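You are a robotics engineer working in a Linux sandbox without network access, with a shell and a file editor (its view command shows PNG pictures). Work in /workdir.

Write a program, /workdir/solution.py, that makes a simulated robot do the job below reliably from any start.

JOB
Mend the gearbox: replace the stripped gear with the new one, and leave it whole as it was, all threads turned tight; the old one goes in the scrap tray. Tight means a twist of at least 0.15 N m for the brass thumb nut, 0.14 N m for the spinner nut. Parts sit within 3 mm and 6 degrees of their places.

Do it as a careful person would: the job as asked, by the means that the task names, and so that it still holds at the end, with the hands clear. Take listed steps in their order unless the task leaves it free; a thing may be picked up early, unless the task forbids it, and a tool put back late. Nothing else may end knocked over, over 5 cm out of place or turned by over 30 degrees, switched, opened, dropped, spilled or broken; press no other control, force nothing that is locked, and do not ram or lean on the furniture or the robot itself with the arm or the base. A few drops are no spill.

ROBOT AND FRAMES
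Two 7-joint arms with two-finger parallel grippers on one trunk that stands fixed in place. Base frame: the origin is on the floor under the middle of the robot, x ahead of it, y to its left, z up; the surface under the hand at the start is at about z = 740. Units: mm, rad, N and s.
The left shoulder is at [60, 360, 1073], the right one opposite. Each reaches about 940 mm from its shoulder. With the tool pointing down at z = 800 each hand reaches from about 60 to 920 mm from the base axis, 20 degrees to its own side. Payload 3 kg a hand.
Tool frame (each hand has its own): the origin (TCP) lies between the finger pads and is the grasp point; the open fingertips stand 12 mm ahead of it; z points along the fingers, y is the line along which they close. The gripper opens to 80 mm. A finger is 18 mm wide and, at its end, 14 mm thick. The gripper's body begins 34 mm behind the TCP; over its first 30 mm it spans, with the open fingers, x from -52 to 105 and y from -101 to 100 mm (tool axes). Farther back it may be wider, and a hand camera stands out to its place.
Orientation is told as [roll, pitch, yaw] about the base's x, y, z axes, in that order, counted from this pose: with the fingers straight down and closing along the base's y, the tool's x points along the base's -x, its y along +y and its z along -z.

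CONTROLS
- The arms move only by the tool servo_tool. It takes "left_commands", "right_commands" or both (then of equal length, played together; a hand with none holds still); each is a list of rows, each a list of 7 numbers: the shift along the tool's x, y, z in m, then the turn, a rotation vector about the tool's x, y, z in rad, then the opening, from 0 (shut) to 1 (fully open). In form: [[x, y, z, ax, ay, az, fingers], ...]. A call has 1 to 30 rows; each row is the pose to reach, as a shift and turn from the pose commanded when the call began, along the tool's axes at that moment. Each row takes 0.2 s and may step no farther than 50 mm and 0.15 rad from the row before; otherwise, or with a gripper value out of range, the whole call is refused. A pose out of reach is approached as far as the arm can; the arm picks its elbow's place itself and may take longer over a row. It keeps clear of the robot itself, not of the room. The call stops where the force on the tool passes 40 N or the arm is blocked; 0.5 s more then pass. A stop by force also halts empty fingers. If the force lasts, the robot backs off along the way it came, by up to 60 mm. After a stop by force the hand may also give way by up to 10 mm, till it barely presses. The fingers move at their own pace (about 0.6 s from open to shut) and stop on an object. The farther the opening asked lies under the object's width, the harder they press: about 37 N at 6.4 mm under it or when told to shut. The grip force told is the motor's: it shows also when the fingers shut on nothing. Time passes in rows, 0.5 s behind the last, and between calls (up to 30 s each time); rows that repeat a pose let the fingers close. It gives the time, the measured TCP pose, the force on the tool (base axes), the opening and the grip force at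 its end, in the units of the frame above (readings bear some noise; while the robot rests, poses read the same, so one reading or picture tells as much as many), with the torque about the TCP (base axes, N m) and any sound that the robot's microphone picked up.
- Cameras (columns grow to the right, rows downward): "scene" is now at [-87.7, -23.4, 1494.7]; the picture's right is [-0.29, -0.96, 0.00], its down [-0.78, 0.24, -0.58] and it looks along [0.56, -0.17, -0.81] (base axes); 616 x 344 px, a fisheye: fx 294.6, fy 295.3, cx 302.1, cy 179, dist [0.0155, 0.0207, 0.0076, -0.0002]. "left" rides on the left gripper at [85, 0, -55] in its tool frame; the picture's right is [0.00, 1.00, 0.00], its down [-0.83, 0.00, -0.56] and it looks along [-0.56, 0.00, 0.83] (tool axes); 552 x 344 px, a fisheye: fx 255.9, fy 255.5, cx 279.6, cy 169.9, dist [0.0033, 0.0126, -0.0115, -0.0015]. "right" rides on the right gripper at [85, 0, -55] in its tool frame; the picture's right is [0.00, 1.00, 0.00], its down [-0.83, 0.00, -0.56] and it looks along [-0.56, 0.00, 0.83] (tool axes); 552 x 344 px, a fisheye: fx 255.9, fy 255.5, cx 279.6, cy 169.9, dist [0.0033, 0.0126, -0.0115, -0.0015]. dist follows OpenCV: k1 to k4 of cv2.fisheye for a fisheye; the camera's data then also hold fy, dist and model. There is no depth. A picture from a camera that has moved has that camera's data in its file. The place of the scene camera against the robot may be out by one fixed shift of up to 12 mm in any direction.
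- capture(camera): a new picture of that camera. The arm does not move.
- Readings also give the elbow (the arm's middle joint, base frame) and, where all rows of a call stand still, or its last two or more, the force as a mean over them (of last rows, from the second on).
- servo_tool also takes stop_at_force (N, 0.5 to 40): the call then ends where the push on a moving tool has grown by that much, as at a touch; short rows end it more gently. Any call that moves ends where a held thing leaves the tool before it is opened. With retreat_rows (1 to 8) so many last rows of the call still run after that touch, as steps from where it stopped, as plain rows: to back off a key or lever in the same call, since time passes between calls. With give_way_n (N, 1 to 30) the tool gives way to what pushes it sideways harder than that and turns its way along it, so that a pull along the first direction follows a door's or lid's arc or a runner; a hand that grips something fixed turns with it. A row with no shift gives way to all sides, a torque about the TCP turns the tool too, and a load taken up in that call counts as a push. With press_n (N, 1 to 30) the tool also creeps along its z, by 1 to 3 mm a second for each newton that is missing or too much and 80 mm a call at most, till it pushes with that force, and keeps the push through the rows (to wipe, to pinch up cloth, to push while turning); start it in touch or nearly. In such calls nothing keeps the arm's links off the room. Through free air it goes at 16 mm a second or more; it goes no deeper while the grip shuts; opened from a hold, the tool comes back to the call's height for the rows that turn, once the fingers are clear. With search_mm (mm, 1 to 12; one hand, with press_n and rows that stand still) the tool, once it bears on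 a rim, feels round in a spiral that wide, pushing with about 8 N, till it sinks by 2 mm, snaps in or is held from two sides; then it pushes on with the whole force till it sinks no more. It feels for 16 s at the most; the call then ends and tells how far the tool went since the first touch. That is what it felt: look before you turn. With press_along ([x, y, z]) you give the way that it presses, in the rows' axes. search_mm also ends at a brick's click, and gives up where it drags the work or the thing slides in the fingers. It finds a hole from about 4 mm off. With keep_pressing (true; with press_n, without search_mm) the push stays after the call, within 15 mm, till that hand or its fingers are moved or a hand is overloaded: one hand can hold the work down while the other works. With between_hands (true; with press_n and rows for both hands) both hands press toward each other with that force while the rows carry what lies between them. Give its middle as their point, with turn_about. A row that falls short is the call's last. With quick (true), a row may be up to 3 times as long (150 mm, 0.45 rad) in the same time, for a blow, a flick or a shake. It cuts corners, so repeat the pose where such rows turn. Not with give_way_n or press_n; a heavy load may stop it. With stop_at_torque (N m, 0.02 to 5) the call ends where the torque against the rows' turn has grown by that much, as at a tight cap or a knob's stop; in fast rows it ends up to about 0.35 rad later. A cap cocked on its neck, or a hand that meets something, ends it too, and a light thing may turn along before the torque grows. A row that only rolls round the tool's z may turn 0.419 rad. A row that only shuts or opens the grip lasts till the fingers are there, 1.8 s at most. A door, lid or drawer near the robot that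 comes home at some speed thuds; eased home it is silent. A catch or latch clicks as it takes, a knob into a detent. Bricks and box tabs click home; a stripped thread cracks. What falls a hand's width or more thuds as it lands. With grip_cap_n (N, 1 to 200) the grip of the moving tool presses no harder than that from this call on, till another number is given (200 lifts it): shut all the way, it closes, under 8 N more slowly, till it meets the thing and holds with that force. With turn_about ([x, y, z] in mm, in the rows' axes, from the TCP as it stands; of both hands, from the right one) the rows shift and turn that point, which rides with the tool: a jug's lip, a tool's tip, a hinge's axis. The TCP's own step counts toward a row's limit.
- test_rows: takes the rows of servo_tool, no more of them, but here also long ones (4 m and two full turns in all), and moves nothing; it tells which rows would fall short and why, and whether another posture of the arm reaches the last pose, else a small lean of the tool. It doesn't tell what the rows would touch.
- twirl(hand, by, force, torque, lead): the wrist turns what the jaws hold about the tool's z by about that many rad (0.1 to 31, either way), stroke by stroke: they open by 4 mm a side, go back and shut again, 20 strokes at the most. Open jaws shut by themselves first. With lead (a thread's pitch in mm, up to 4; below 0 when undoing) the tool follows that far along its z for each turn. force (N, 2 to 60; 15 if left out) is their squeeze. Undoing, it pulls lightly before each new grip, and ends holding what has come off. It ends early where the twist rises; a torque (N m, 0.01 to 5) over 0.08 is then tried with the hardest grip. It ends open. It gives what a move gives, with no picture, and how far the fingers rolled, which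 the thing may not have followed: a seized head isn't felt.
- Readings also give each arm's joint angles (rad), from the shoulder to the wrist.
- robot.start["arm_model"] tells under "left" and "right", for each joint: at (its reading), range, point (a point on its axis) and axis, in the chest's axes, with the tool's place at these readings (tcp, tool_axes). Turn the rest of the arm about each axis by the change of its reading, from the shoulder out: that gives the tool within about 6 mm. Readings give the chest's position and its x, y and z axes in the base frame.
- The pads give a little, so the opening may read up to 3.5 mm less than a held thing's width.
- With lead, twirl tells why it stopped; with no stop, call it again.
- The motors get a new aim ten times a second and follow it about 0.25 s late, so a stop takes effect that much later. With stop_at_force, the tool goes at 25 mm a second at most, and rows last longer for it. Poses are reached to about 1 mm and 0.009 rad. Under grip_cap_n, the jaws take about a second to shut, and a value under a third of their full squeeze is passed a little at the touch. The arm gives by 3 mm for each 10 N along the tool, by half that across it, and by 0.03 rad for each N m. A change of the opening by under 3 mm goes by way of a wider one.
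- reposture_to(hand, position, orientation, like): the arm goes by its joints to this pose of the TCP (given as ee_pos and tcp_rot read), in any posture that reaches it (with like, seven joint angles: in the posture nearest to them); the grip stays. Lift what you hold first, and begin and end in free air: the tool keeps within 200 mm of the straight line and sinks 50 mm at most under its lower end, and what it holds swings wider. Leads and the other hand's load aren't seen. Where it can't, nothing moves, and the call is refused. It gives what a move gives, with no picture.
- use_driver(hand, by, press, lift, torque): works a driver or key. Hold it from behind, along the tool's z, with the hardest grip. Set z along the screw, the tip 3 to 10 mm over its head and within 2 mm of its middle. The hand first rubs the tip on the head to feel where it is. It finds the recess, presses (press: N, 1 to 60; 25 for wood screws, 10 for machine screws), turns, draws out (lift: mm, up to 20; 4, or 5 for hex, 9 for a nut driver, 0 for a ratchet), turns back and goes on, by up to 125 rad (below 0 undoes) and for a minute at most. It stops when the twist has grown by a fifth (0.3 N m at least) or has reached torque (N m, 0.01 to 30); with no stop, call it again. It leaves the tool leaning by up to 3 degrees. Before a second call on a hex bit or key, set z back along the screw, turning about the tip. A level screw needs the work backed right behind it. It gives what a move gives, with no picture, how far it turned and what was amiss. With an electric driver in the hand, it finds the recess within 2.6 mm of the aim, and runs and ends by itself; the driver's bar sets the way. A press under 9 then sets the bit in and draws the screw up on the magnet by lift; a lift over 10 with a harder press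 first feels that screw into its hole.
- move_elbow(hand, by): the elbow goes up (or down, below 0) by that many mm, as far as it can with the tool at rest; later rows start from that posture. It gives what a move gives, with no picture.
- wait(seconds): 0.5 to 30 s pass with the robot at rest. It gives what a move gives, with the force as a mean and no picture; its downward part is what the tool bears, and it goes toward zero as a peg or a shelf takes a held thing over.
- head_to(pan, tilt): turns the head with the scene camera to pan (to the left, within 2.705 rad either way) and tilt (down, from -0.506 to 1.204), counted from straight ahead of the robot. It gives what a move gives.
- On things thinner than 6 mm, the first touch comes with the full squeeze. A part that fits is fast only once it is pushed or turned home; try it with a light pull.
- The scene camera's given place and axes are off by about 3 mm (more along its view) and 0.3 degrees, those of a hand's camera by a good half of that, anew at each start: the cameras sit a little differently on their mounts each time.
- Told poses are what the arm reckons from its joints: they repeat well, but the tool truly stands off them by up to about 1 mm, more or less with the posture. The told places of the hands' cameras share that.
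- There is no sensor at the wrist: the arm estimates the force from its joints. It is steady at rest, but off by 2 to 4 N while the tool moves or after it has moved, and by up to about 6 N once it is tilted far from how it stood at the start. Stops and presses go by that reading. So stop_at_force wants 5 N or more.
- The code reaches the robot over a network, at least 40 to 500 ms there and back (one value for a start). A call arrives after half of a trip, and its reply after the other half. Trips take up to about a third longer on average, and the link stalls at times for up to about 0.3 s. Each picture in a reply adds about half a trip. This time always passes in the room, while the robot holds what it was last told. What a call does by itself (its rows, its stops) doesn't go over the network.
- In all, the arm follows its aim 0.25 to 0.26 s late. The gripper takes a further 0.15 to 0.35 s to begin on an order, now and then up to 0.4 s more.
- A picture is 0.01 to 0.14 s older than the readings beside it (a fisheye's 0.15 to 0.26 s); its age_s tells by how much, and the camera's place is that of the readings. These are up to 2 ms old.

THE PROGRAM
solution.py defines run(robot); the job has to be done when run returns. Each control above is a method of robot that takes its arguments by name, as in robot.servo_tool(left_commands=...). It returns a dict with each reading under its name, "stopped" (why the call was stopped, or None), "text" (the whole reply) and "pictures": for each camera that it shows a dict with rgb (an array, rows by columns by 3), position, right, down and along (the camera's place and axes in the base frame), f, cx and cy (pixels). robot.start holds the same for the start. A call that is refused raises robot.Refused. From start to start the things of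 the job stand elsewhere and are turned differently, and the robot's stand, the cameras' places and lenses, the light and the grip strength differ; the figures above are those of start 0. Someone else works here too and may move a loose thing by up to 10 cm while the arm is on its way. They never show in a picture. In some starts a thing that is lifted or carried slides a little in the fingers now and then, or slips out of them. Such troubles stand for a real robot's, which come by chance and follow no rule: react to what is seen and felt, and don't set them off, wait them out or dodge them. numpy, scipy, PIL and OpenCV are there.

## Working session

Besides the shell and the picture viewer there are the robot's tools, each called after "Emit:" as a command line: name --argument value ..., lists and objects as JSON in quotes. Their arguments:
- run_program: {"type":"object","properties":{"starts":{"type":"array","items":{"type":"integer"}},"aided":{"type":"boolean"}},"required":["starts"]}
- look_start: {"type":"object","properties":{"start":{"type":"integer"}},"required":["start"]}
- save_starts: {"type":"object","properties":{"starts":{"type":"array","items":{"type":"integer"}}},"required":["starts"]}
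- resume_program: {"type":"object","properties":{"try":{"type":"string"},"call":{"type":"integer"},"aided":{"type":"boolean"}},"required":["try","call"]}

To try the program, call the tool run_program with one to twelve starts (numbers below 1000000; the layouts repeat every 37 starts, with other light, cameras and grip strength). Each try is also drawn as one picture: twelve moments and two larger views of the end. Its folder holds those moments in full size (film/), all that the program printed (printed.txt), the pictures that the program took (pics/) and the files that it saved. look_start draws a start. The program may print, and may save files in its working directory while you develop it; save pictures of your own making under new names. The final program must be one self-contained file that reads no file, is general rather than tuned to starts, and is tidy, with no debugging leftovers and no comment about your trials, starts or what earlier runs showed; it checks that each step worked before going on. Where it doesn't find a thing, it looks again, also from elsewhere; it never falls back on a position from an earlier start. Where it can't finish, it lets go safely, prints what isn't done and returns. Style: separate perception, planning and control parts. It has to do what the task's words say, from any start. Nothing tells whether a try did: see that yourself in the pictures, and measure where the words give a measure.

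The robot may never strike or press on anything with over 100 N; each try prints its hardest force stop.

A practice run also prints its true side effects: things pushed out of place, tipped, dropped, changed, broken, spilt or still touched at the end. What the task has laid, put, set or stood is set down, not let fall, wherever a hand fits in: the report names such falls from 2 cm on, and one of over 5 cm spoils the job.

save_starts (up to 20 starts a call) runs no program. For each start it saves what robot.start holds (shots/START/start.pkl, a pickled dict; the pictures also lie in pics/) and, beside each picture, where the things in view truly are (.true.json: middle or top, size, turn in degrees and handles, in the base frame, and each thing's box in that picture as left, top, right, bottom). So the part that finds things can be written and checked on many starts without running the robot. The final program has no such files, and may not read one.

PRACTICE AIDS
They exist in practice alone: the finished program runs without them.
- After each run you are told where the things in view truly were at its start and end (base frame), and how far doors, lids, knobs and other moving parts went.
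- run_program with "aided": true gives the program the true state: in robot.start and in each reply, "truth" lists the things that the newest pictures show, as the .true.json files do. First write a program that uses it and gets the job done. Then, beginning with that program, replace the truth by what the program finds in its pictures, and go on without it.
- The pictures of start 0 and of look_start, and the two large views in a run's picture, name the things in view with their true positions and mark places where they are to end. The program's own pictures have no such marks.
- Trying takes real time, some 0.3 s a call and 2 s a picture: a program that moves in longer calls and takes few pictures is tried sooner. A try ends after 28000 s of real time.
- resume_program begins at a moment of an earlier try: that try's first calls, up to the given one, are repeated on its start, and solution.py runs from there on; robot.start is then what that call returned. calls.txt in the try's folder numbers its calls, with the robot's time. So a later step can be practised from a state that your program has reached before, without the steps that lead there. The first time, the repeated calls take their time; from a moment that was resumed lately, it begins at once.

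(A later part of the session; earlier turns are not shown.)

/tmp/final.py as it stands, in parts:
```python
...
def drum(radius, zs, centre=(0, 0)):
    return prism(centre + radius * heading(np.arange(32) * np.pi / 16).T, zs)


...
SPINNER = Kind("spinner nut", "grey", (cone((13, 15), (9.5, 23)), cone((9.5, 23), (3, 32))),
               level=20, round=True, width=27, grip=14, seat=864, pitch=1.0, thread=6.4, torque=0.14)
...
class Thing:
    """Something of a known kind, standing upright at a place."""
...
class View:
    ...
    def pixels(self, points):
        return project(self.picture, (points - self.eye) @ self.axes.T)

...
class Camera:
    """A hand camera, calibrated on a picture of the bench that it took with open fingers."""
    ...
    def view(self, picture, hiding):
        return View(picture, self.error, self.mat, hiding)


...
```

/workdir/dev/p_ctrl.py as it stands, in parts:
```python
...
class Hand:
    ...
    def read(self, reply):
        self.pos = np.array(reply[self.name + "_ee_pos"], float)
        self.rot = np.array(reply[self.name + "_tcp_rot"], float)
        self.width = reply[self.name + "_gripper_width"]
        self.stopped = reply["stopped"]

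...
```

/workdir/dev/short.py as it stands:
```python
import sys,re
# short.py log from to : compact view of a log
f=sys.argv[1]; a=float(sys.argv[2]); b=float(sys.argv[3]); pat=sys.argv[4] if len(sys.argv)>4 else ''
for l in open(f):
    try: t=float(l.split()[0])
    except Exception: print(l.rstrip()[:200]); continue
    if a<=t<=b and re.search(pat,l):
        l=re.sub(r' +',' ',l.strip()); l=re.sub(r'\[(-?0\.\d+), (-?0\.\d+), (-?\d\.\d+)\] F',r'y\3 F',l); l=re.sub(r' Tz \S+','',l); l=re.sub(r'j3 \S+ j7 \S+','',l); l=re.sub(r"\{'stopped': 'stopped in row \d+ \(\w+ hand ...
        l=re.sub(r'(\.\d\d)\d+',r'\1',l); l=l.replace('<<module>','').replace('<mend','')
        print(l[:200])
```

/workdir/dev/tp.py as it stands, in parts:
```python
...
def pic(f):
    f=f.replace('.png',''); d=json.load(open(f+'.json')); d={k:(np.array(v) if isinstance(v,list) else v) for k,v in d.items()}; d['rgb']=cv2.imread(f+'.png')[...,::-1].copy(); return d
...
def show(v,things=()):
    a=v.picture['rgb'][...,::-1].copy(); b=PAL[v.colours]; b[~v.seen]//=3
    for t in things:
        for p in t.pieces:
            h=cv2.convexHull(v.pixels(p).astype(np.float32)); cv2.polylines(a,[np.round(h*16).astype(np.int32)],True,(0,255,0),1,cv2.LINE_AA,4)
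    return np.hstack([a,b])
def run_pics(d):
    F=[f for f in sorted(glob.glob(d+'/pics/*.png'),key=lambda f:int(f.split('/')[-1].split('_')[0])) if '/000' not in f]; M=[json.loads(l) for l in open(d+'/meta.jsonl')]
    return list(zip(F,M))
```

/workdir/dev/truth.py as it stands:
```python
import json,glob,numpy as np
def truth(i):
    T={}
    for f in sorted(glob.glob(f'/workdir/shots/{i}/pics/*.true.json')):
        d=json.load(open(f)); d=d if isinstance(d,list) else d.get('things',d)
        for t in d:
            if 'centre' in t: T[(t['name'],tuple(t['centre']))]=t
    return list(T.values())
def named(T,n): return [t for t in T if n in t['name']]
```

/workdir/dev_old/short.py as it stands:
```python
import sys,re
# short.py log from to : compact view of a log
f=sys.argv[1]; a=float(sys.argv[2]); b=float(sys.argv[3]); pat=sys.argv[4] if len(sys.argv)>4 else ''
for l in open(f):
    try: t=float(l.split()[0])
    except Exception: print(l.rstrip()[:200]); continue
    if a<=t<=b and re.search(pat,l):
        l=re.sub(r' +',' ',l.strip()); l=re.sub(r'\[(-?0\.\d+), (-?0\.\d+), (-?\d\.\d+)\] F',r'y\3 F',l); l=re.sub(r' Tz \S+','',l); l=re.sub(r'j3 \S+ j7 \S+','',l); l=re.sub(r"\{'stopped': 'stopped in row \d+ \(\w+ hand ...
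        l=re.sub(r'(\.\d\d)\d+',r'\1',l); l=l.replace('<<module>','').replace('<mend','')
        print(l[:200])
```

View /workdir/v/a.png

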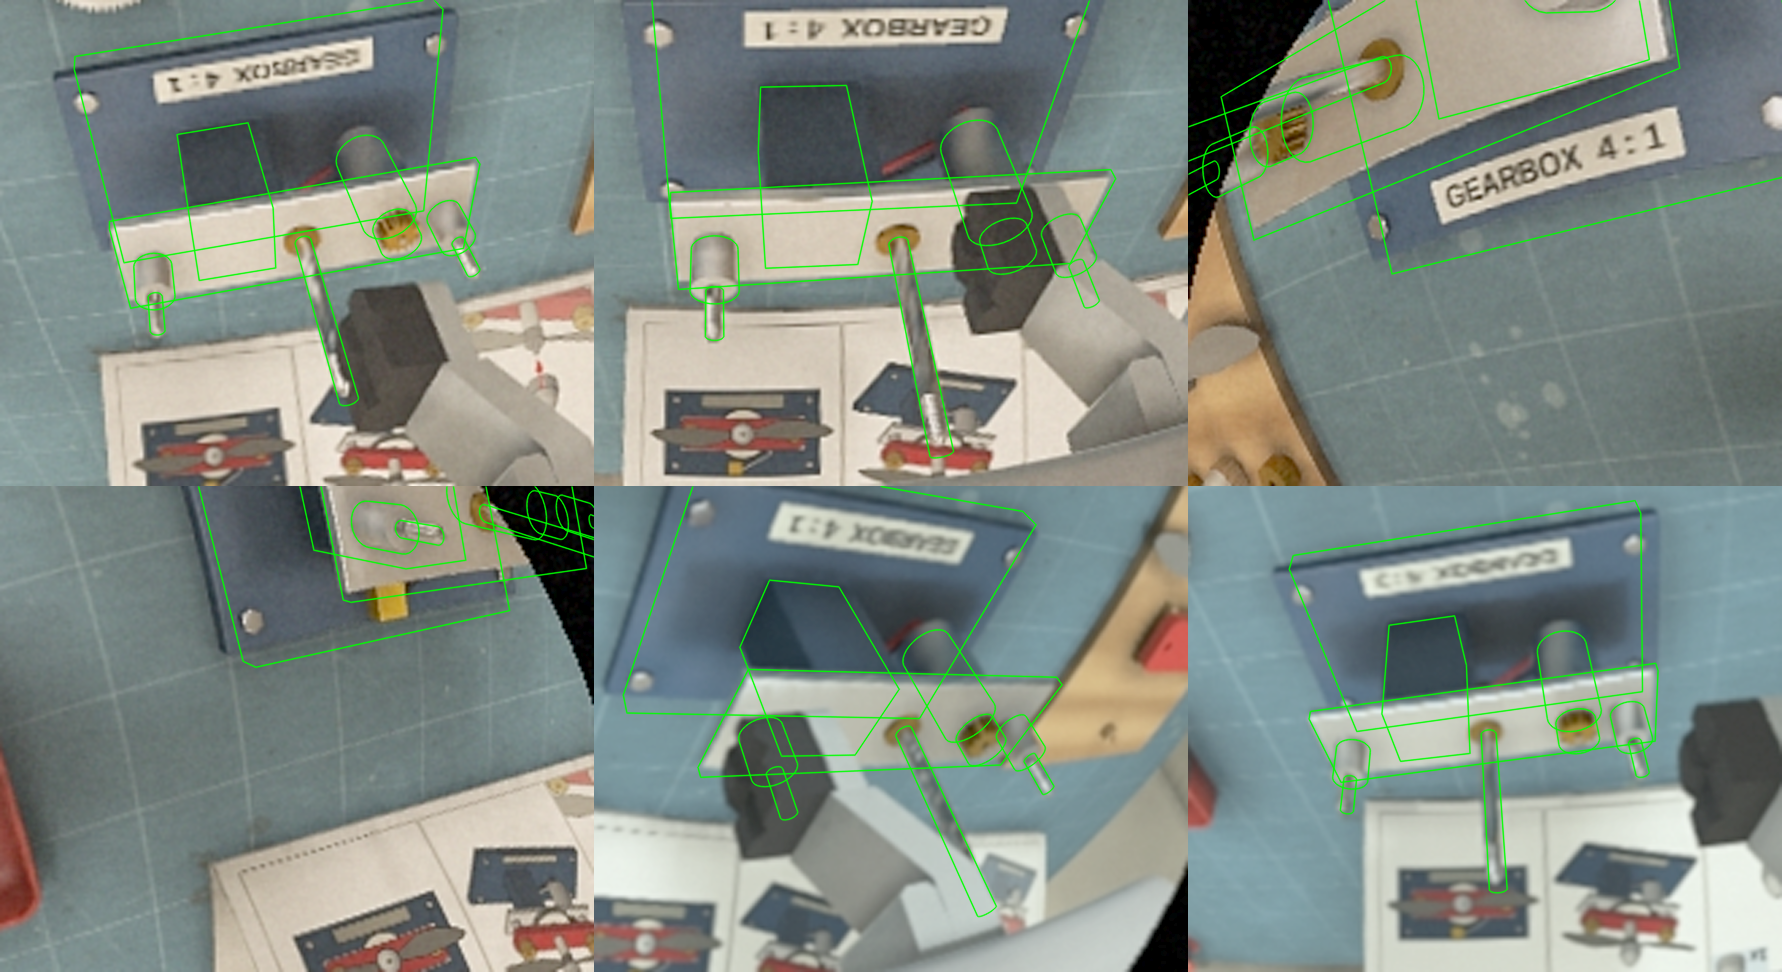

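```bash
cd /workdir; grep -h -o "'stopped in row[^}]*}" runs/015_start40/log.txt | sed 's/[0-9.]\+/N/g' | sort | uniq -c | sort -rn | cut -c1-420 | head -5; grep -n twirl runs/015_start26/log.txt | cut -c1-30,150-520 | head -2; python3 dev/short.py runs/015_start26/log.txt 690 790 2>/dev/null | cut -c1-150 | head -34
```

```text
      5 'stopped in row N (left hand): the force on the tool changed by as much as was asked; the c', 'stopped in row N (left hand)': "the force on the tool changed by as much as was asked; the commanded pose now lies on the row's line, as far along as the tool got"}
      1 'stopped in row N (right hand): the held thing left the tool; the commanded pose is now the', 'stopped in row N (right hand)': 'the held thing left the tool; the commanded pose is now the measured one'}
      1 'stopped in row N (left hand): the held thing left the tool; the commanded pose is now the ', 'stopped in row N (left hand)': 'the held thing left the tool; the commanded pose is now the measured one'}
303:  719.2 #303 twirl<screw_hrs rolled': 2.007, 'strokes': 2}
307:  738.4 #307 twirl<screw_h rolled': 2.007, 'strokes': 2}
694.6 #298 grip<screw_home<attach l [800. 206.2 850.1] y1.30 F [-0.6, 0.5, 1.9] w 21.9 g38  {nut [ 0. -0.2 -9.1] y-20 t0}
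698.5 #299 screw_home<attach<fit l [799.5 205.9 850.2] y3.07 F [0.5, -1.2, -1.2] w 21.9 g38  {nut [ 0.5 0.1 -9.2] y81 t0}
703.3 #300 grip<screw_home<attach l [800. 205.4 851. ] y1.29 F [-2.0, -2.2, 1.3] w 21.9 g38  {nut [ 0. 0.6 -10. ] y81 t0}
706.4 #301 screw_home<attach<fit l [800.5 205.8 851.1] y3.07 F [5.9, -0.4, -3.3] w 21.6 g38  {nut [ -0.5 0.2 -11.1] y-175 t0}
710.7 #302 grip<screw_home<attach l [799.9 206.4 849.9] y-0.95 F [-2.3, 0.3, 0.8] w 21.9 g38  {nut [ 0.1 -0.4 -9.9] y-175 t0}
719.2 #303 twirl<screw_home<attach l [800.5 205.7 849.8] y-2.95 F [-1.2, -0.1, -0.4] w 35.1 g0  {'fingers rolled': 2.00, 'strokes': 2}
723.7 #304 grip<screw_home<attach l [800.1 206.5 849. ] y1.29 F [2.1, 1.4, -0.2] w 21.9 g38  {nut [-0.1 -0.5 -9. ] y70 t0}
726.8 #305 screw_home<attach<fit l [799.5 205.7 849.1] y3.07 F [-0.1, -0.5, 0.7] w 21.9 g38  {nut [ 0.5 0.3 -10.1] y172 t0}
730.7 #306 grip<screw_home<attach l [799.7 206.1 849.6] y-0.95 F [1.3, 1.3, 0.6] w 21.6 g38  {nut [ 0.3 -0.1 -10.6] y172 t0}
738.4 #307 twirl<screw_home<attach l [800.5 205.7 849.5] y-2.96 F [0.2, -0.6, 1.2] w 34.6 g0  {'fingers rolled': 2.00, 'strokes': 2}
743.0 #308 grip<screw_home<attach l [800.1 205.7 849.4] y1.30 F [-0.7, 0.8, -1.0] w 21.6 g38  {nut [ -0.1 0.3 -10.4] y57 t0}
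746.1 #309 screw_home<attach<fit l [800.3 205.7 849.4] y3.07 F [-1.4, -0.1, -0.2] w 21.6 g38  {nut [ -0.3 0.3 -11.4] y159 t0}
750.6 #310 grip<screw_home<attach l [799.9 205.7 848.5] y1.29 F [-0.2, -0.8, 0.8] w 21.9 g39  {nut [ 0.1 0.3 -10.5] y159 t0}
753.7 #311 screw_home<attach<fit l [800.1 205.7 848.5] y3.07 F [0.0, 1.5, 0.8] w 21.9 g38  {nut [ -0.1 0.3 -10.5] y-99 t0}
758.6 #312 grip<screw_home<attach l [799.9 206.1 847.6] y1.29 F [0.9, -1.0, 0.0] w 21.9 g38  {nut [ 0.1 -0.1 -9.6] y-99 t0}
761.6 #313 screw_home<attach<fit l [799.6 205.7 847.6] y3.07 F [-1.2, 1.9, 1.4] w 21.6 g39  {nut [ 0.4 0.3 -10.6] y4 t0}
766.5 #314 grip<screw_home<attach l [799.8 205.6 847.9] y1.29 F [-2.8, -0.3, 0.8] w 21.6 g38  {nut [ 0.2 0.4 -10.9] y4 t0}
769.6 #315 screw_home<attach<fit l [800.1 205.8 848.5] y3.08 F [1.7, -0.9, 0.5] w 21.9 g38  {nut [ -0.1 0.2 -11.5] y-158 t0}
774.5 #316 grip<screw_home<attach l [799.9 205.9 847.4] y1.29 F [1.1, 0.1, 2.1] w 21.9 g38  {nut [ 0.1 0.1 -10.4] y-158 t0}
777.6 #317 screw_home<attach<fit l [800.4 205.6 848.2] y3.08 F [1.5, -2.3, -0.1] w 21.9 g38  {nut [ -0.4 0.4 -11.2] y-159 t0}
781.4 #318 grip<screw_home<attach l [800. 205.8 847.4] y-0.95 F [-0.6, 0.9, 0.9] w 21.6 g38  {nut [ 0. 0.2 -10.4] y-159 t0}
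```

```bash
cd /workdir; cat > /tmp/t7.py <<'E'
exec(open('/workdir/dev/tp.py').read())
ims=[]
for s in (2,1,26,12,43,10):
    d=f'runs/015_start{s}'; RP=run_pics(d); cam=Camera(pic(RP[0][0]),80)
    L=[(f,m) for f,m in RP if 'fit' in m['by'] and m['camera']=='left'][-2:]
    for f,m in L[::-1][:1]+[RP[2]]:
        t=[t for t in m['truth'] if 'spinner' in t['name'] and 'centre' in t]
        if not t: continue
        c=np.array(t[0]['centre'],float); p=pic(f); v=cam.view(p,[]); x,y=v.pixels(c[None])[0]; x0,y0=int(np.clip(x-40,0,472)),int(np.clip(y-40,0,264)); K=3.7
        a=show(v); a1=cv2.resize(a[y0:y0+80,x0:x0+80],None,fx=K,fy=K,interpolation=cv2.INTER_CUBIC); a2=cv2.resize(a[y0:y0+80,552+x0:552+x0+80],None,fx=K,fy=K,interpolation=0)
        for q in Thing(SPINNER,c-(0,0,16)).pieces+[c-(0,0,16)+drum(13.5,(0,15))]:
            h=cv2.convexHull(((v.pixels(q)-(x0,y0)+0.5)*K-0.5).astype(np.float32)); cv2.polylines(a2,[np.round(h*16).astype(np.int32)],True,(0,255,0),1,cv2.LINE_AA,4)
        ims.append(np.vstack([a1,a2]))
cv2.imwrite('v/a.png',np.vstack([np.hstack(ims[0::2]),np.hstack(ims[1::2])]))
E
python3 /tmp/t7.py
```

```text
(no output)
```

View /workdir/v/a.png

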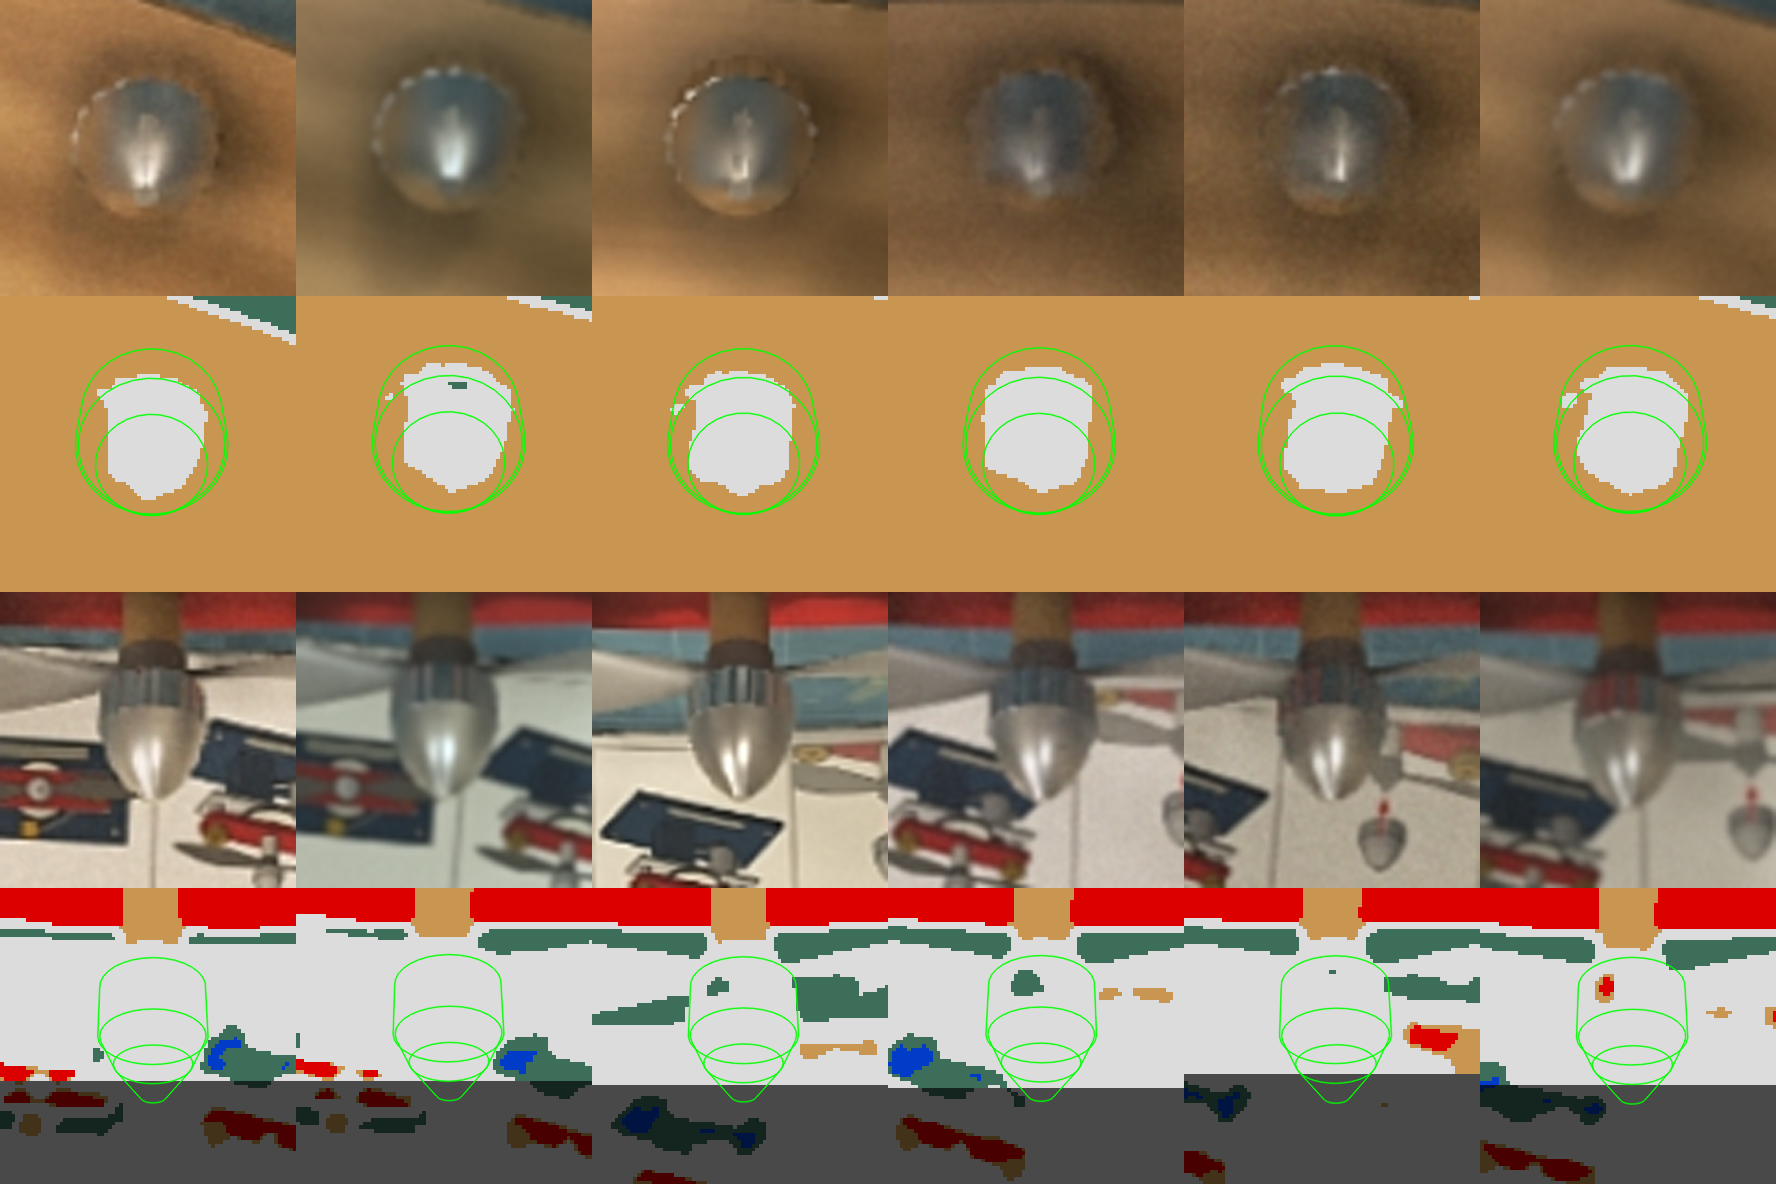

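```bash
cd /workdir; ls; ls dev; wc -l dev/p_*.py; cat dev/p_head.py
```

```text
__pycache__
dev
dev_old
pics
runs
shots
solution.py
start0
v
base.py
build.sh
cam.py
caps.py
e1.py
e2.py
e3.py
e4.py
e5.py
e6.py
e7.py
e8.py
ed.py
j1.py
mont.py
p_ctrl.py
p_dbg.py
p_head.py
p_job.py
p_perc.py
p_plan.py
short.py
tp.py
truth.py
  180 dev/p_ctrl.py
   46 dev/p_dbg.py
  209 dev/p_head.py
  455 dev/p_job.py
  251 dev/p_perc.py
  175 dev/p_plan.py
 1316 total
"""Mend the gearbox: strip it down, swap the gear and build it up again.

The model describes the parts and the hand, perception finds things in the hand cameras'
pictures, planning picks hands, postures and resting places, control moves the hands, and
the job ties the steps together. Lengths are in mm, angles in rad, places in the base frame.
"""
from dataclasses import dataclass, replace
from functools import lru_cache
from itertools import product

import cv2
import numpy as np
from scipy.ndimage import gaussian_filter, map_coordinates, maximum_filter
from scipy.optimize import minimize
from scipy.spatial.transform import Rotation

# ----------------------------------------------------------------------------------------
# Model
# ----------------------------------------------------------------------------------------

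TABLE = 740.0
UP = np.array([0.0, 0.0, 1.0])
QUARTER = np.pi / 2
TOOL_DOWN = np.diag([-1.0, 1.0, -1.0])
FULL_OPENING = 80.0
FINGERTIP = 12.0


class Trouble(Exception):
    """A step has failed."""


class Slipped(Trouble):
    """The part has left the fingers."""


class Missed(Trouble):
    """The fingers did not get hold of the part."""


class Misfit(Trouble):
    """The part did not go onto its place."""


def heading(angle):
    return np.array([np.cos(angle), np.sin(angle)])


def wrap(angle, period=2 * np.pi):
    return (angle + period / 2) % period - period / 2


def at(xy, z):
    return np.array([xy[0], xy[1], z], float)


def distance(a, b):
    """Distance across the table."""
    return float(np.hypot(a[0] - b[0], a[1] - b[1]))


def spun(points, yaw):
    return Rotation.from_euler("z", yaw).apply(points)


def box(xs, ys, zs):
    return np.array(list(product(xs, ys, zs)), float)


def prism(outline, zs):
    return np.array([(x, y, z) for x, y in outline for z in zs], float)


def drum(radius, zs, centre=(0, 0)):
    return prism(centre + radius * heading(np.arange(32) * np.pi / 16).T, zs)


def cone(*rings):
    return np.vstack([drum(radius, (z,)) for radius, z in rings])


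def plate(length, width, corner, zs):
    centres = product((corner - length / 2, length / 2 - corner), (corner - width / 2, width / 2 - corner))
    return np.vstack([drum(corner, zs, centre) for centre in centres])


@dataclass(frozen=True, eq=False)
class Kind:
    """A kind of thing. Its own frame lies mid-underside, with x along its length."""
    name: str
    colour: str
    pieces: tuple           # convex solids, each a set of points
    level: float            # the height at which its outline shows best
    round: bool = False
    holes: tuple = ()       # in its top: place along x, radius
    width: float = 0.0      # between the pads
    grip: float = 0.0       # height of the TCP over its underside
    offset: float = 0.0     # how far along the tool's x its middle is held
    seat: float = 0.0       # height of its underside in the gearbox
    pitch: float = 0.0
    thread: float = 0.0     # length of thread engaged when it is home
    torque: float = 0.0

    @property
    def height(self):
        return max(piece[:, 2].max() for piece in self.pieces)

    @property
    def radius(self):
        return max(np.hypot(piece[:, 0], piece[:, 1]).max() for piece in self.pieces)


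BLADE = prism([(8, 3), (40, 15), (75, 12), (95, 6), (100, 0), (95, -5), (75, -7), (40, -7), (8, -3)], (4, 6))

NEW_GEAR = Kind("new gear", "grey", (drum(29, (0, 8)), drum(8, (8, 46))), level=6, round=True,
                width=16, grip=38, seat=808)
OLD_GEAR = replace(NEW_GEAR, name="stripped gear", colour="tan")
GUARD = Kind("guard", "red", (plate(136, 36, 8, (0, 8)),), level=4, holes=((-56, 3), (0, 8.8), (56, 3)),
             width=36, grip=10.5, offset=38, seat=822)
NUT = Kind("thumb nut", "brass", (drum(11.5, (5, 14)), drum(6, (0, 5))), level=9.5, round=True,
           width=23, grip=15, seat=830, pitch=0.8, thread=5.2, torque=0.15)
NUTS = (replace(NUT, name="first thumb nut"), replace(NUT, name="second thumb nut"))
PROPELLER = Kind("propeller", "grey", (drum(9, (0, 10)), BLADE, spun(BLADE, np.pi)), level=5,
                 holes=((0, 3.3),), width=18, grip=13, seat=854)
SPINNER = Kind("spinner nut", "grey", (cone((13, 15), (9.5, 23)), cone((9.5, 23), (3, 32))),
               level=20, round=True, width=27, grip=14, seat=864, pitch=1.0, thread=6.4, torque=0.14)
TRAY = Kind("scrap tray", "red", (plate(150, 120, 12, (0, 4)),
                                  *(box((-68, 68), (s * 56, s * 60), (0, 28)) for s in (1, -1)),
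                                  *(box((s * 71, s * 75), (-53, 53), (0, 28)) for s in (1, -1))), level=20)
BOARD = Kind("parts board", "tan", (box((-125, 125), (-85, 85), (0, 9)), drum(6, (0, 24), (95, 0)),
                                    *(box((-5, 35), (s * 32, s * 40), (0, 17)) for s in (1, -1))), level=6)
STAND = Kind("gearbox", "blue", (box((-78, 78), (-58, 58), (0, 10)), box((-70, 70), (-34, 34), (0, 78)),
                                 box((-70, 70), (-18, 18), (0, 104)), drum(9, (0, 136))), level=5)

STUD_OFFSET = 56.0
SHAFT_TOP = 876.0
LEAFLET_SLOPE = 2.0
LEAFLET_HEIGHT = 270.0


@dataclass(frozen=True, eq=False)
class Thing:
    """Something of a known kind, standing upright at a place."""
    kind: Kind
    pos: np.ndarray
    yaw: float = 0.0

    @property
    def pieces(self):
        return [self.pos + spun(piece, self.yaw) for piece in self.kind.pieces]

    def point(self, along, across=0.0, up=0.0):
        return self.pos + spun([along, across, up], self.yaw)


@dataclass(frozen=True, eq=False)
class Pose:
    """A tool pose: pitched about the closing line, then turned by yaw (not wrapped)."""
    pos: np.ndarray
    yaw: float = 0.0
    pitch: float = 0.0

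    @property
    def axes(self):
        return Rotation.from_euler("yz", [self.pitch, self.yaw]).as_matrix() @ TOOL_DOWN

    def carry(self, points):
        """Points of the tool frame, told in the base frame."""
        return self.pos + points @ self.axes.T

    def shifted(self, by):
        return replace(self, pos=self.pos + by)

    def turned(self, by):
        return replace(self, yaw=self.yaw + by)

    def at_height(self, z):
        return replace(self, pos=at(self.pos, z))

    def over(self, xy):
        return replace(self, pos=at(xy, self.pos[2]))

    def towards(self, other, share):
        return Pose(self.pos + share * (other.pos - self.pos),
                    self.yaw + share * (other.yaw - self.yaw),
                    self.pitch + share * (other.pitch - self.pitch))


@dataclass(frozen=True)
class Load:
    """A part in the fingers, with the height of the TCP over its underside."""
    kind: Kind
    rise: float

    def under(self, pose):
        """The part as it hangs from a hand that holds it upright."""
        return Thing(self.kind, pose.pos - at(self.kind.offset * heading(pose.yaw), self.rise), pose.yaw)


def finger_boxes(opening):
    """The fingers as ranges of x, y and z in the tool frame."""
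    half = opening / 2
    return [((-10, 10), (s * half, s * (half + thickness)), zs) for s in (1, -1)
            for thickness, zs in ((15, (-5, 12)), (22, (-16, -5)), (29, (-34, -16)))]


BODY_BOXES = [((-22, 22), (-102, 102), (-44, -32)), ((-33, 33), (-102, 102), (-110, -42)),
              ((-56, 0), (-40, 40), (-110, -38)), ((62, 107), (-25, 25), (-110, -36)),
              ((-55, 62), (-55, 55), (-220, -70))]
```

```bash
cd /workdir; cat dev/p_perc.py
```

```text
# ----------------------------------------------------------------------------------------
# Perception
# ----------------------------------------------------------------------------------------

CAMERA_PLACE = np.array([85.0, 0.0, -55.0])
CAMERA_AXES = np.array([[0, 1, 0], [-0.8271, 0, -0.5621], [-0.5621, 0, 0.8271]])
IMAGE_CIRCLE = 275.0
PALM_ROW = 120.0

# log(red / green) and log(blue / green), counted from the colour of the mat
COLOURS = {"mat": (0.0, 0.0), "blue": (-0.02, 0.2), "grey": (0.22, -0.08), "tan": (0.47, -0.47),
           "brass": (0.55, -1.1), "red": (1.05, -0.18)}
GOOD_LIKENESS = 0.58


def project(picture, rays):
    """Fisheye pixels of rays given in the camera's axes."""
    off_axis = np.maximum(np.hypot(rays[..., 0], rays[..., 1]), 1e-9)
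    angle = np.arctan2(off_axis, rays[..., 2])
    bent = angle * np.polyval([*picture["dist"][::-1], 1], np.minimum(angle, 1.3) ** 2)
    return (rays[..., :2] * (bent / off_axis)[..., None] * [picture["f"], picture["fy"]]
            + [picture["cx"], picture["cy"]])


def log_colours(picture, blur):
    return np.log(gaussian_filter(picture["rgb"].astype(np.float32), (blur, blur, 0)) + 4)


def chroma(picture):
    logs = log_colours(picture, 0.9)
    return logs[..., [0, 2]] - logs[..., [1]]


def mat_colour(picture):
    """The commonest greenish colour, which serves as the camera's white balance."""
    colours = chroma(picture)[picture["rgb"].max(axis=2) > 50]
    colours = colours[colours[:, 0] <= np.percentile(colours[:, 0], 25)]
    return np.median(colours, axis=0)


def mount_error(picture, opening):
    """How far the camera sits off its told place (tool axes), from the outline of the pads."""
    inner, outer = opening / 2, opening / 2 + 9.5
    edges = [((9, outer, -2.3), (9, outer, 7.7), (0, 1, 0)),
             ((9, inner + 2.5, 9.7), (9, outer - 1.5, 9.7), (0, 0, 1)),
             ((7, outer, -4.3), (-8.3, outer, -4.3), (0, 1, 0)),
             ((-10.3, inner + 2, -4.3), (-10.3, outer - 2, -4.3), (-1, 0, 0))]
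    points, outward = [], []
    for (start, end, out), mirror in product(edges, ((1, 1, 1), (1, -1, 1))):
        line = np.linspace(start, end, 8) * mirror - CAMERA_PLACE
        first, last, beside = project(picture, np.array(
            [line[0], line[-1], line[0] + 0.1 * np.multiply(out, mirror)]) @ CAMERA_AXES.T)
        normal = (last - first)[::-1] * (1, -1) / np.linalg.norm(last - first)
        points.extend(line)
        outward.extend([normal * np.sign(normal @ (beside - first))] * len(line))
    points, outward = np.array(points), np.array(outward)
    grey = gaussian_filter(picture["rgb"].mean(axis=2), 0.7)

    def contrast(errors, gap):
        pixels = project(picture, (points - errors[..., None, :]) @ CAMERA_AXES.T)
        return [map_coordinates(grey, np.moveaxis(pixels + side * gap * outward, -1, 0)[::-1], order=1)
                for side in (1, -1)]

    grid = np.array(list(product(np.arange(-6, 6.1, 0.75), repeat=3)))
    bright, dark = np.sqrt(contrast(grid, 2.0))
    rough = grid[np.clip(bright - dark, -2, 2).mean(axis=1).argmax()]
    weights = 1 / np.maximum(np.subtract(*contrast(rough, 3.0)), 25)
    return minimize(lambda error: -np.subtract(*contrast(error, 1.0)) @ weights, rough, method="Nelder-Mead",
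                    options={"initial_simplex": rough + np.vstack([np.zeros(3), 0.5 * np.eye(3)]),
                             "xatol": 0.02}).x


class Grid:
    """A square raster on the table, with rows along y and columns along x."""

    def __init__(self, centre, half, cell):
        self.cell, self.size = cell, 2 * int(np.ceil(half / cell)) + 1
        self.corner = np.array(centre[:2], float) - cell * (self.size // 2)

    def points(self, z):
        xs, ys = np.meshgrid(*(self.corner[:, None] + self.cell * np.arange(self.size)))
        return np.stack([xs, ys, np.full_like(xs, z)], axis=-1)

    def cells(self, points):
        return (points[..., :2] - self.corner) / self.cell

    def blank(self):
        return np.zeros((self.size, self.size), np.uint8)

    def read(self, raster, points):
        column, row = np.clip(np.round(self.cells(points)).astype(int), 0, self.size - 1).T
        return raster[row, column]


BENCH = Grid((600, 0), 750, 3.0)


def fill_hull(mask, points):
    cv2.fillConvexPoly(mask, cv2.convexHull(np.round(points * 16).astype(np.int32)), 1, shift=4)
    return mask


def hull_of(mask):
    blank = np.zeros(mask.shape, np.uint8)
    return fill_hull(blank, np.argwhere(mask)[:, ::-1]) if mask.any() else blank


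def patches(mask):
    """The connected parts of a mask of the bench that are larger than a hand."""
    count, labels, stats, _ = cv2.connectedComponentsWithStats(mask.astype(np.uint8))
    return [labels == i for i in range(1, count) if stats[i, cv2.CC_STAT_AREA] * BENCH.cell ** 2 > 120 ** 2]


def pieces_of(things):
    return [piece for thing in things for piece in thing.pieces]


def disc(radius):
    return cv2.getStructuringElement(cv2.MORPH_ELLIPSE, (2 * int(round(radius)) + 1,) * 2)


class View:
    """A picture of a hand camera, sorted into colours; what the hand hides counts as unseen."""

    def __init__(self, picture, error, mat, hiding):
        self.picture = picture
        self.axes = np.array([picture["right"], picture["down"], picture["along"]])
        self.eye = picture["position"] + self.axes.T @ CAMERA_AXES @ error
        gaps = chroma(picture)[:, :, None] - mat - np.array(list(COLOURS.values()))
        self.colours = np.square(gaps).sum(axis=-1).argmin(axis=-1)
        rows, columns = np.indices(self.colours.shape) - np.reshape([picture["cy"], picture["cx"]], (2, 1, 1))
        self.seen = (np.hypot(rows, columns) < IMAGE_CIRCLE) & (rows < PALM_ROW) & ~self.covered_by(hiding)

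    def pixels(self, points):
        return project(self.picture, (points - self.eye) @ self.axes.T)

    def covered_by(self, pieces):
        mask = np.zeros(self.colours.shape, np.uint8)
        for piece in pieces:
            fill_hull(mask, self.pixels(piece))
        return cv2.dilate(mask, disc(5)) > 0

    def showing(self, colour):
        return self.seen & (self.colours == list(COLOURS).index(colour))

    def flatten(self, image, grid, z):
        """The image laid onto the level plane at height z."""
        pixels = self.pixels(grid.points(z)).astype(np.float32)
        return cv2.remap(image.astype(np.float32), pixels[..., 0], pixels[..., 1], cv2.INTER_LINEAR)

    def pixel_size(self, thing):
        return float(np.linalg.norm(thing.pos - self.eye) / self.picture["f"])

    def outline(self, thing, cell, border, in_perspective=True):
        """The thing's outline on its level, and the grid that it is drawn on."""
        z = thing.pos[2] + thing.kind.level
        pieces = thing.pieces
        if in_perspective:
            pieces = [self.eye + (piece - self.eye) * (z - self.eye[2]) / (piece[:, 2:] - self.eye[2])
                      for piece in pieces]
        grid = Grid(thing.pos, np.abs(np.vstack(pieces) - thing.pos)[:, :2].max() + border, cell)
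        shape = grid.blank()
        for piece in pieces:
            fill_hull(shape, grid.cells(piece))
        return shape, grid

    def fit(self, evidence, guess, reach, turns, cell, softness, in_perspective=True):
        """The place and turn within reach at which the outline suits the evidence best."""
        grid = Grid(guess.pos, reach + 1.5 * guess.kind.radius + 6 * softness, cell)
        flat = self.flatten(evidence, grid, guess.pos[2] + guess.kind.level)
        flat = np.subtract(*(cv2.GaussianBlur(flat, (0, 0), k * softness / cell) for k in (1, 2.5)))
        places = grid.points(guess.pos[2])
        within = np.linalg.norm(places - guess.pos, axis=-1) <= reach
        fits = []
        for turn in (0,) if guess.kind.round else np.radians(turns):
            shape, _ = self.outline(replace(guess, yaw=guess.yaw + turn), cell, cell, in_perspective)
            scores = cv2.filter2D(flat, -1, shape / shape.sum())[within]
            fits.append((scores.max(), Thing(guess.kind, places[within][scores.argmax()], guess.yaw + turn)))
        return max(fits, key=lambda option: option[0])[1]

    def likeness(self, evidence, thing):
        """1 if the thing's colour fills its outline and is absent around it, 0 if nothing differs."""
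        pixel = self.pixel_size(thing)
        shape, grid = self.outline(thing, pixel, 10 * pixel)
        flat = self.flatten(evidence, grid, thing.pos[2] + thing.kind.level)
        around = cv2.dilate(shape, disc(8)) > cv2.dilate(shape, disc(3))
        inside, outside = (part.mean() / max(np.abs(part).mean(), 0.6)
                           for part in (flat[cv2.erode(shape, disc(1)) > 0], flat[around]))
        return float(inside - outside) / 2

    def find(self, guess, reach, ignoring=()):
        """The best match for the guess's kind at its height within reach, and its likeness."""
        open_view = self.seen & ~self.covered_by(pieces_of(ignoring))
        evidence = np.where(self.showing(guess.kind.colour), 1, -1) * open_view
        cell = float(np.clip(guess.kind.radius / 15, 1, 4))
        thing = self.fit(evidence, guess, reach, range(-90, 90, 6), cell, 2 * cell + 2, False)
        pixel = self.pixel_size(thing)
        thing = self.fit(evidence, thing, 8 + 6 * pixel, range(-8, 9, 2), pixel, 2.5 * pixel)
        thing = self.fit(evidence, thing, 3 * pixel, np.arange(-1.5, 1.6, 0.5), pixel / 2, 2.5 * pixel)
        return self.likeness(evidence, thing), thing

    def centred_on_holes(self, thing):
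        """The thing moved so that the holes in its top lie on the dark spots seen there."""
        grid = Grid(thing.pos, max(abs(along) + radius for along, radius in thing.kind.holes) + 10, 0.2)
        places = grid.points(thing.pos[2])
        pattern = np.zeros(places.shape[:2], np.float32)
        for along, radius in thing.kind.holes:
            beyond = np.linalg.norm(places - thing.point(along), axis=-1) - radius
            hole, rim = (-2.5 < beyond) & (beyond < 0), (0 < beyond) & (beyond < 2.5)
            pattern += (rim / rim.sum() - hole / hole.sum()) / len(thing.kind.holes)
        light = self.flatten(log_colours(self.picture, 0.6)[..., 0], grid, thing.pos[2] + thing.kind.height)
        near = np.linalg.norm(places - thing.pos, axis=-1) < 6
        scores = cv2.filter2D(light, -1, pattern)[near]
        return replace(thing, pos=places[near][scores.argmax()]) if scores.max() > 0.2 else thing

    def on_bench(self, mask):
        return self.flatten(mask, BENCH, TABLE) > 0.5

    def paper(self, ignoring):
        """Where on the bench something bright and colourless is seen."""
        green = self.picture["rgb"][..., 1]
        bright = green > np.median(green[self.showing("mat")])
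        return self.on_bench(self.showing("grey") & bright & ~self.covered_by(pieces_of(ignoring)))


class Camera:
    """A hand camera, calibrated on a picture of the bench that it took with open fingers."""

    def __init__(self, picture, opening):
        self.error, self.mat = mount_error(picture, opening), mat_colour(picture)

    def view(self, picture, hiding):
        return View(picture, self.error, self.mat, hiding)


def find_mat(views):
    """Where the bench is bare, small stains aside."""
    mat = np.any([view.on_bench(view.showing("mat")) for view in views], axis=0)
    mat = max(patches(mat), key=np.sum, default=mat).astype(np.uint8)
    return cv2.morphologyEx(mat, cv2.MORPH_CLOSE, disc(4)) > 0


def find_leaflets(views, mat, ignoring):
    """Where large sheets of paper stand on the bench."""
    table, sheets = cv2.erode(hull_of(mat), disc(5)), BENCH.blank()
    paper = np.any([view.paper(ignoring) for view in views], axis=0) & ~mat
    for patch in patches(cv2.morphologyEx(table * paper, cv2.MORPH_OPEN, disc(2))):
        sheets |= hull_of(patch)
    return sheets > 0
```

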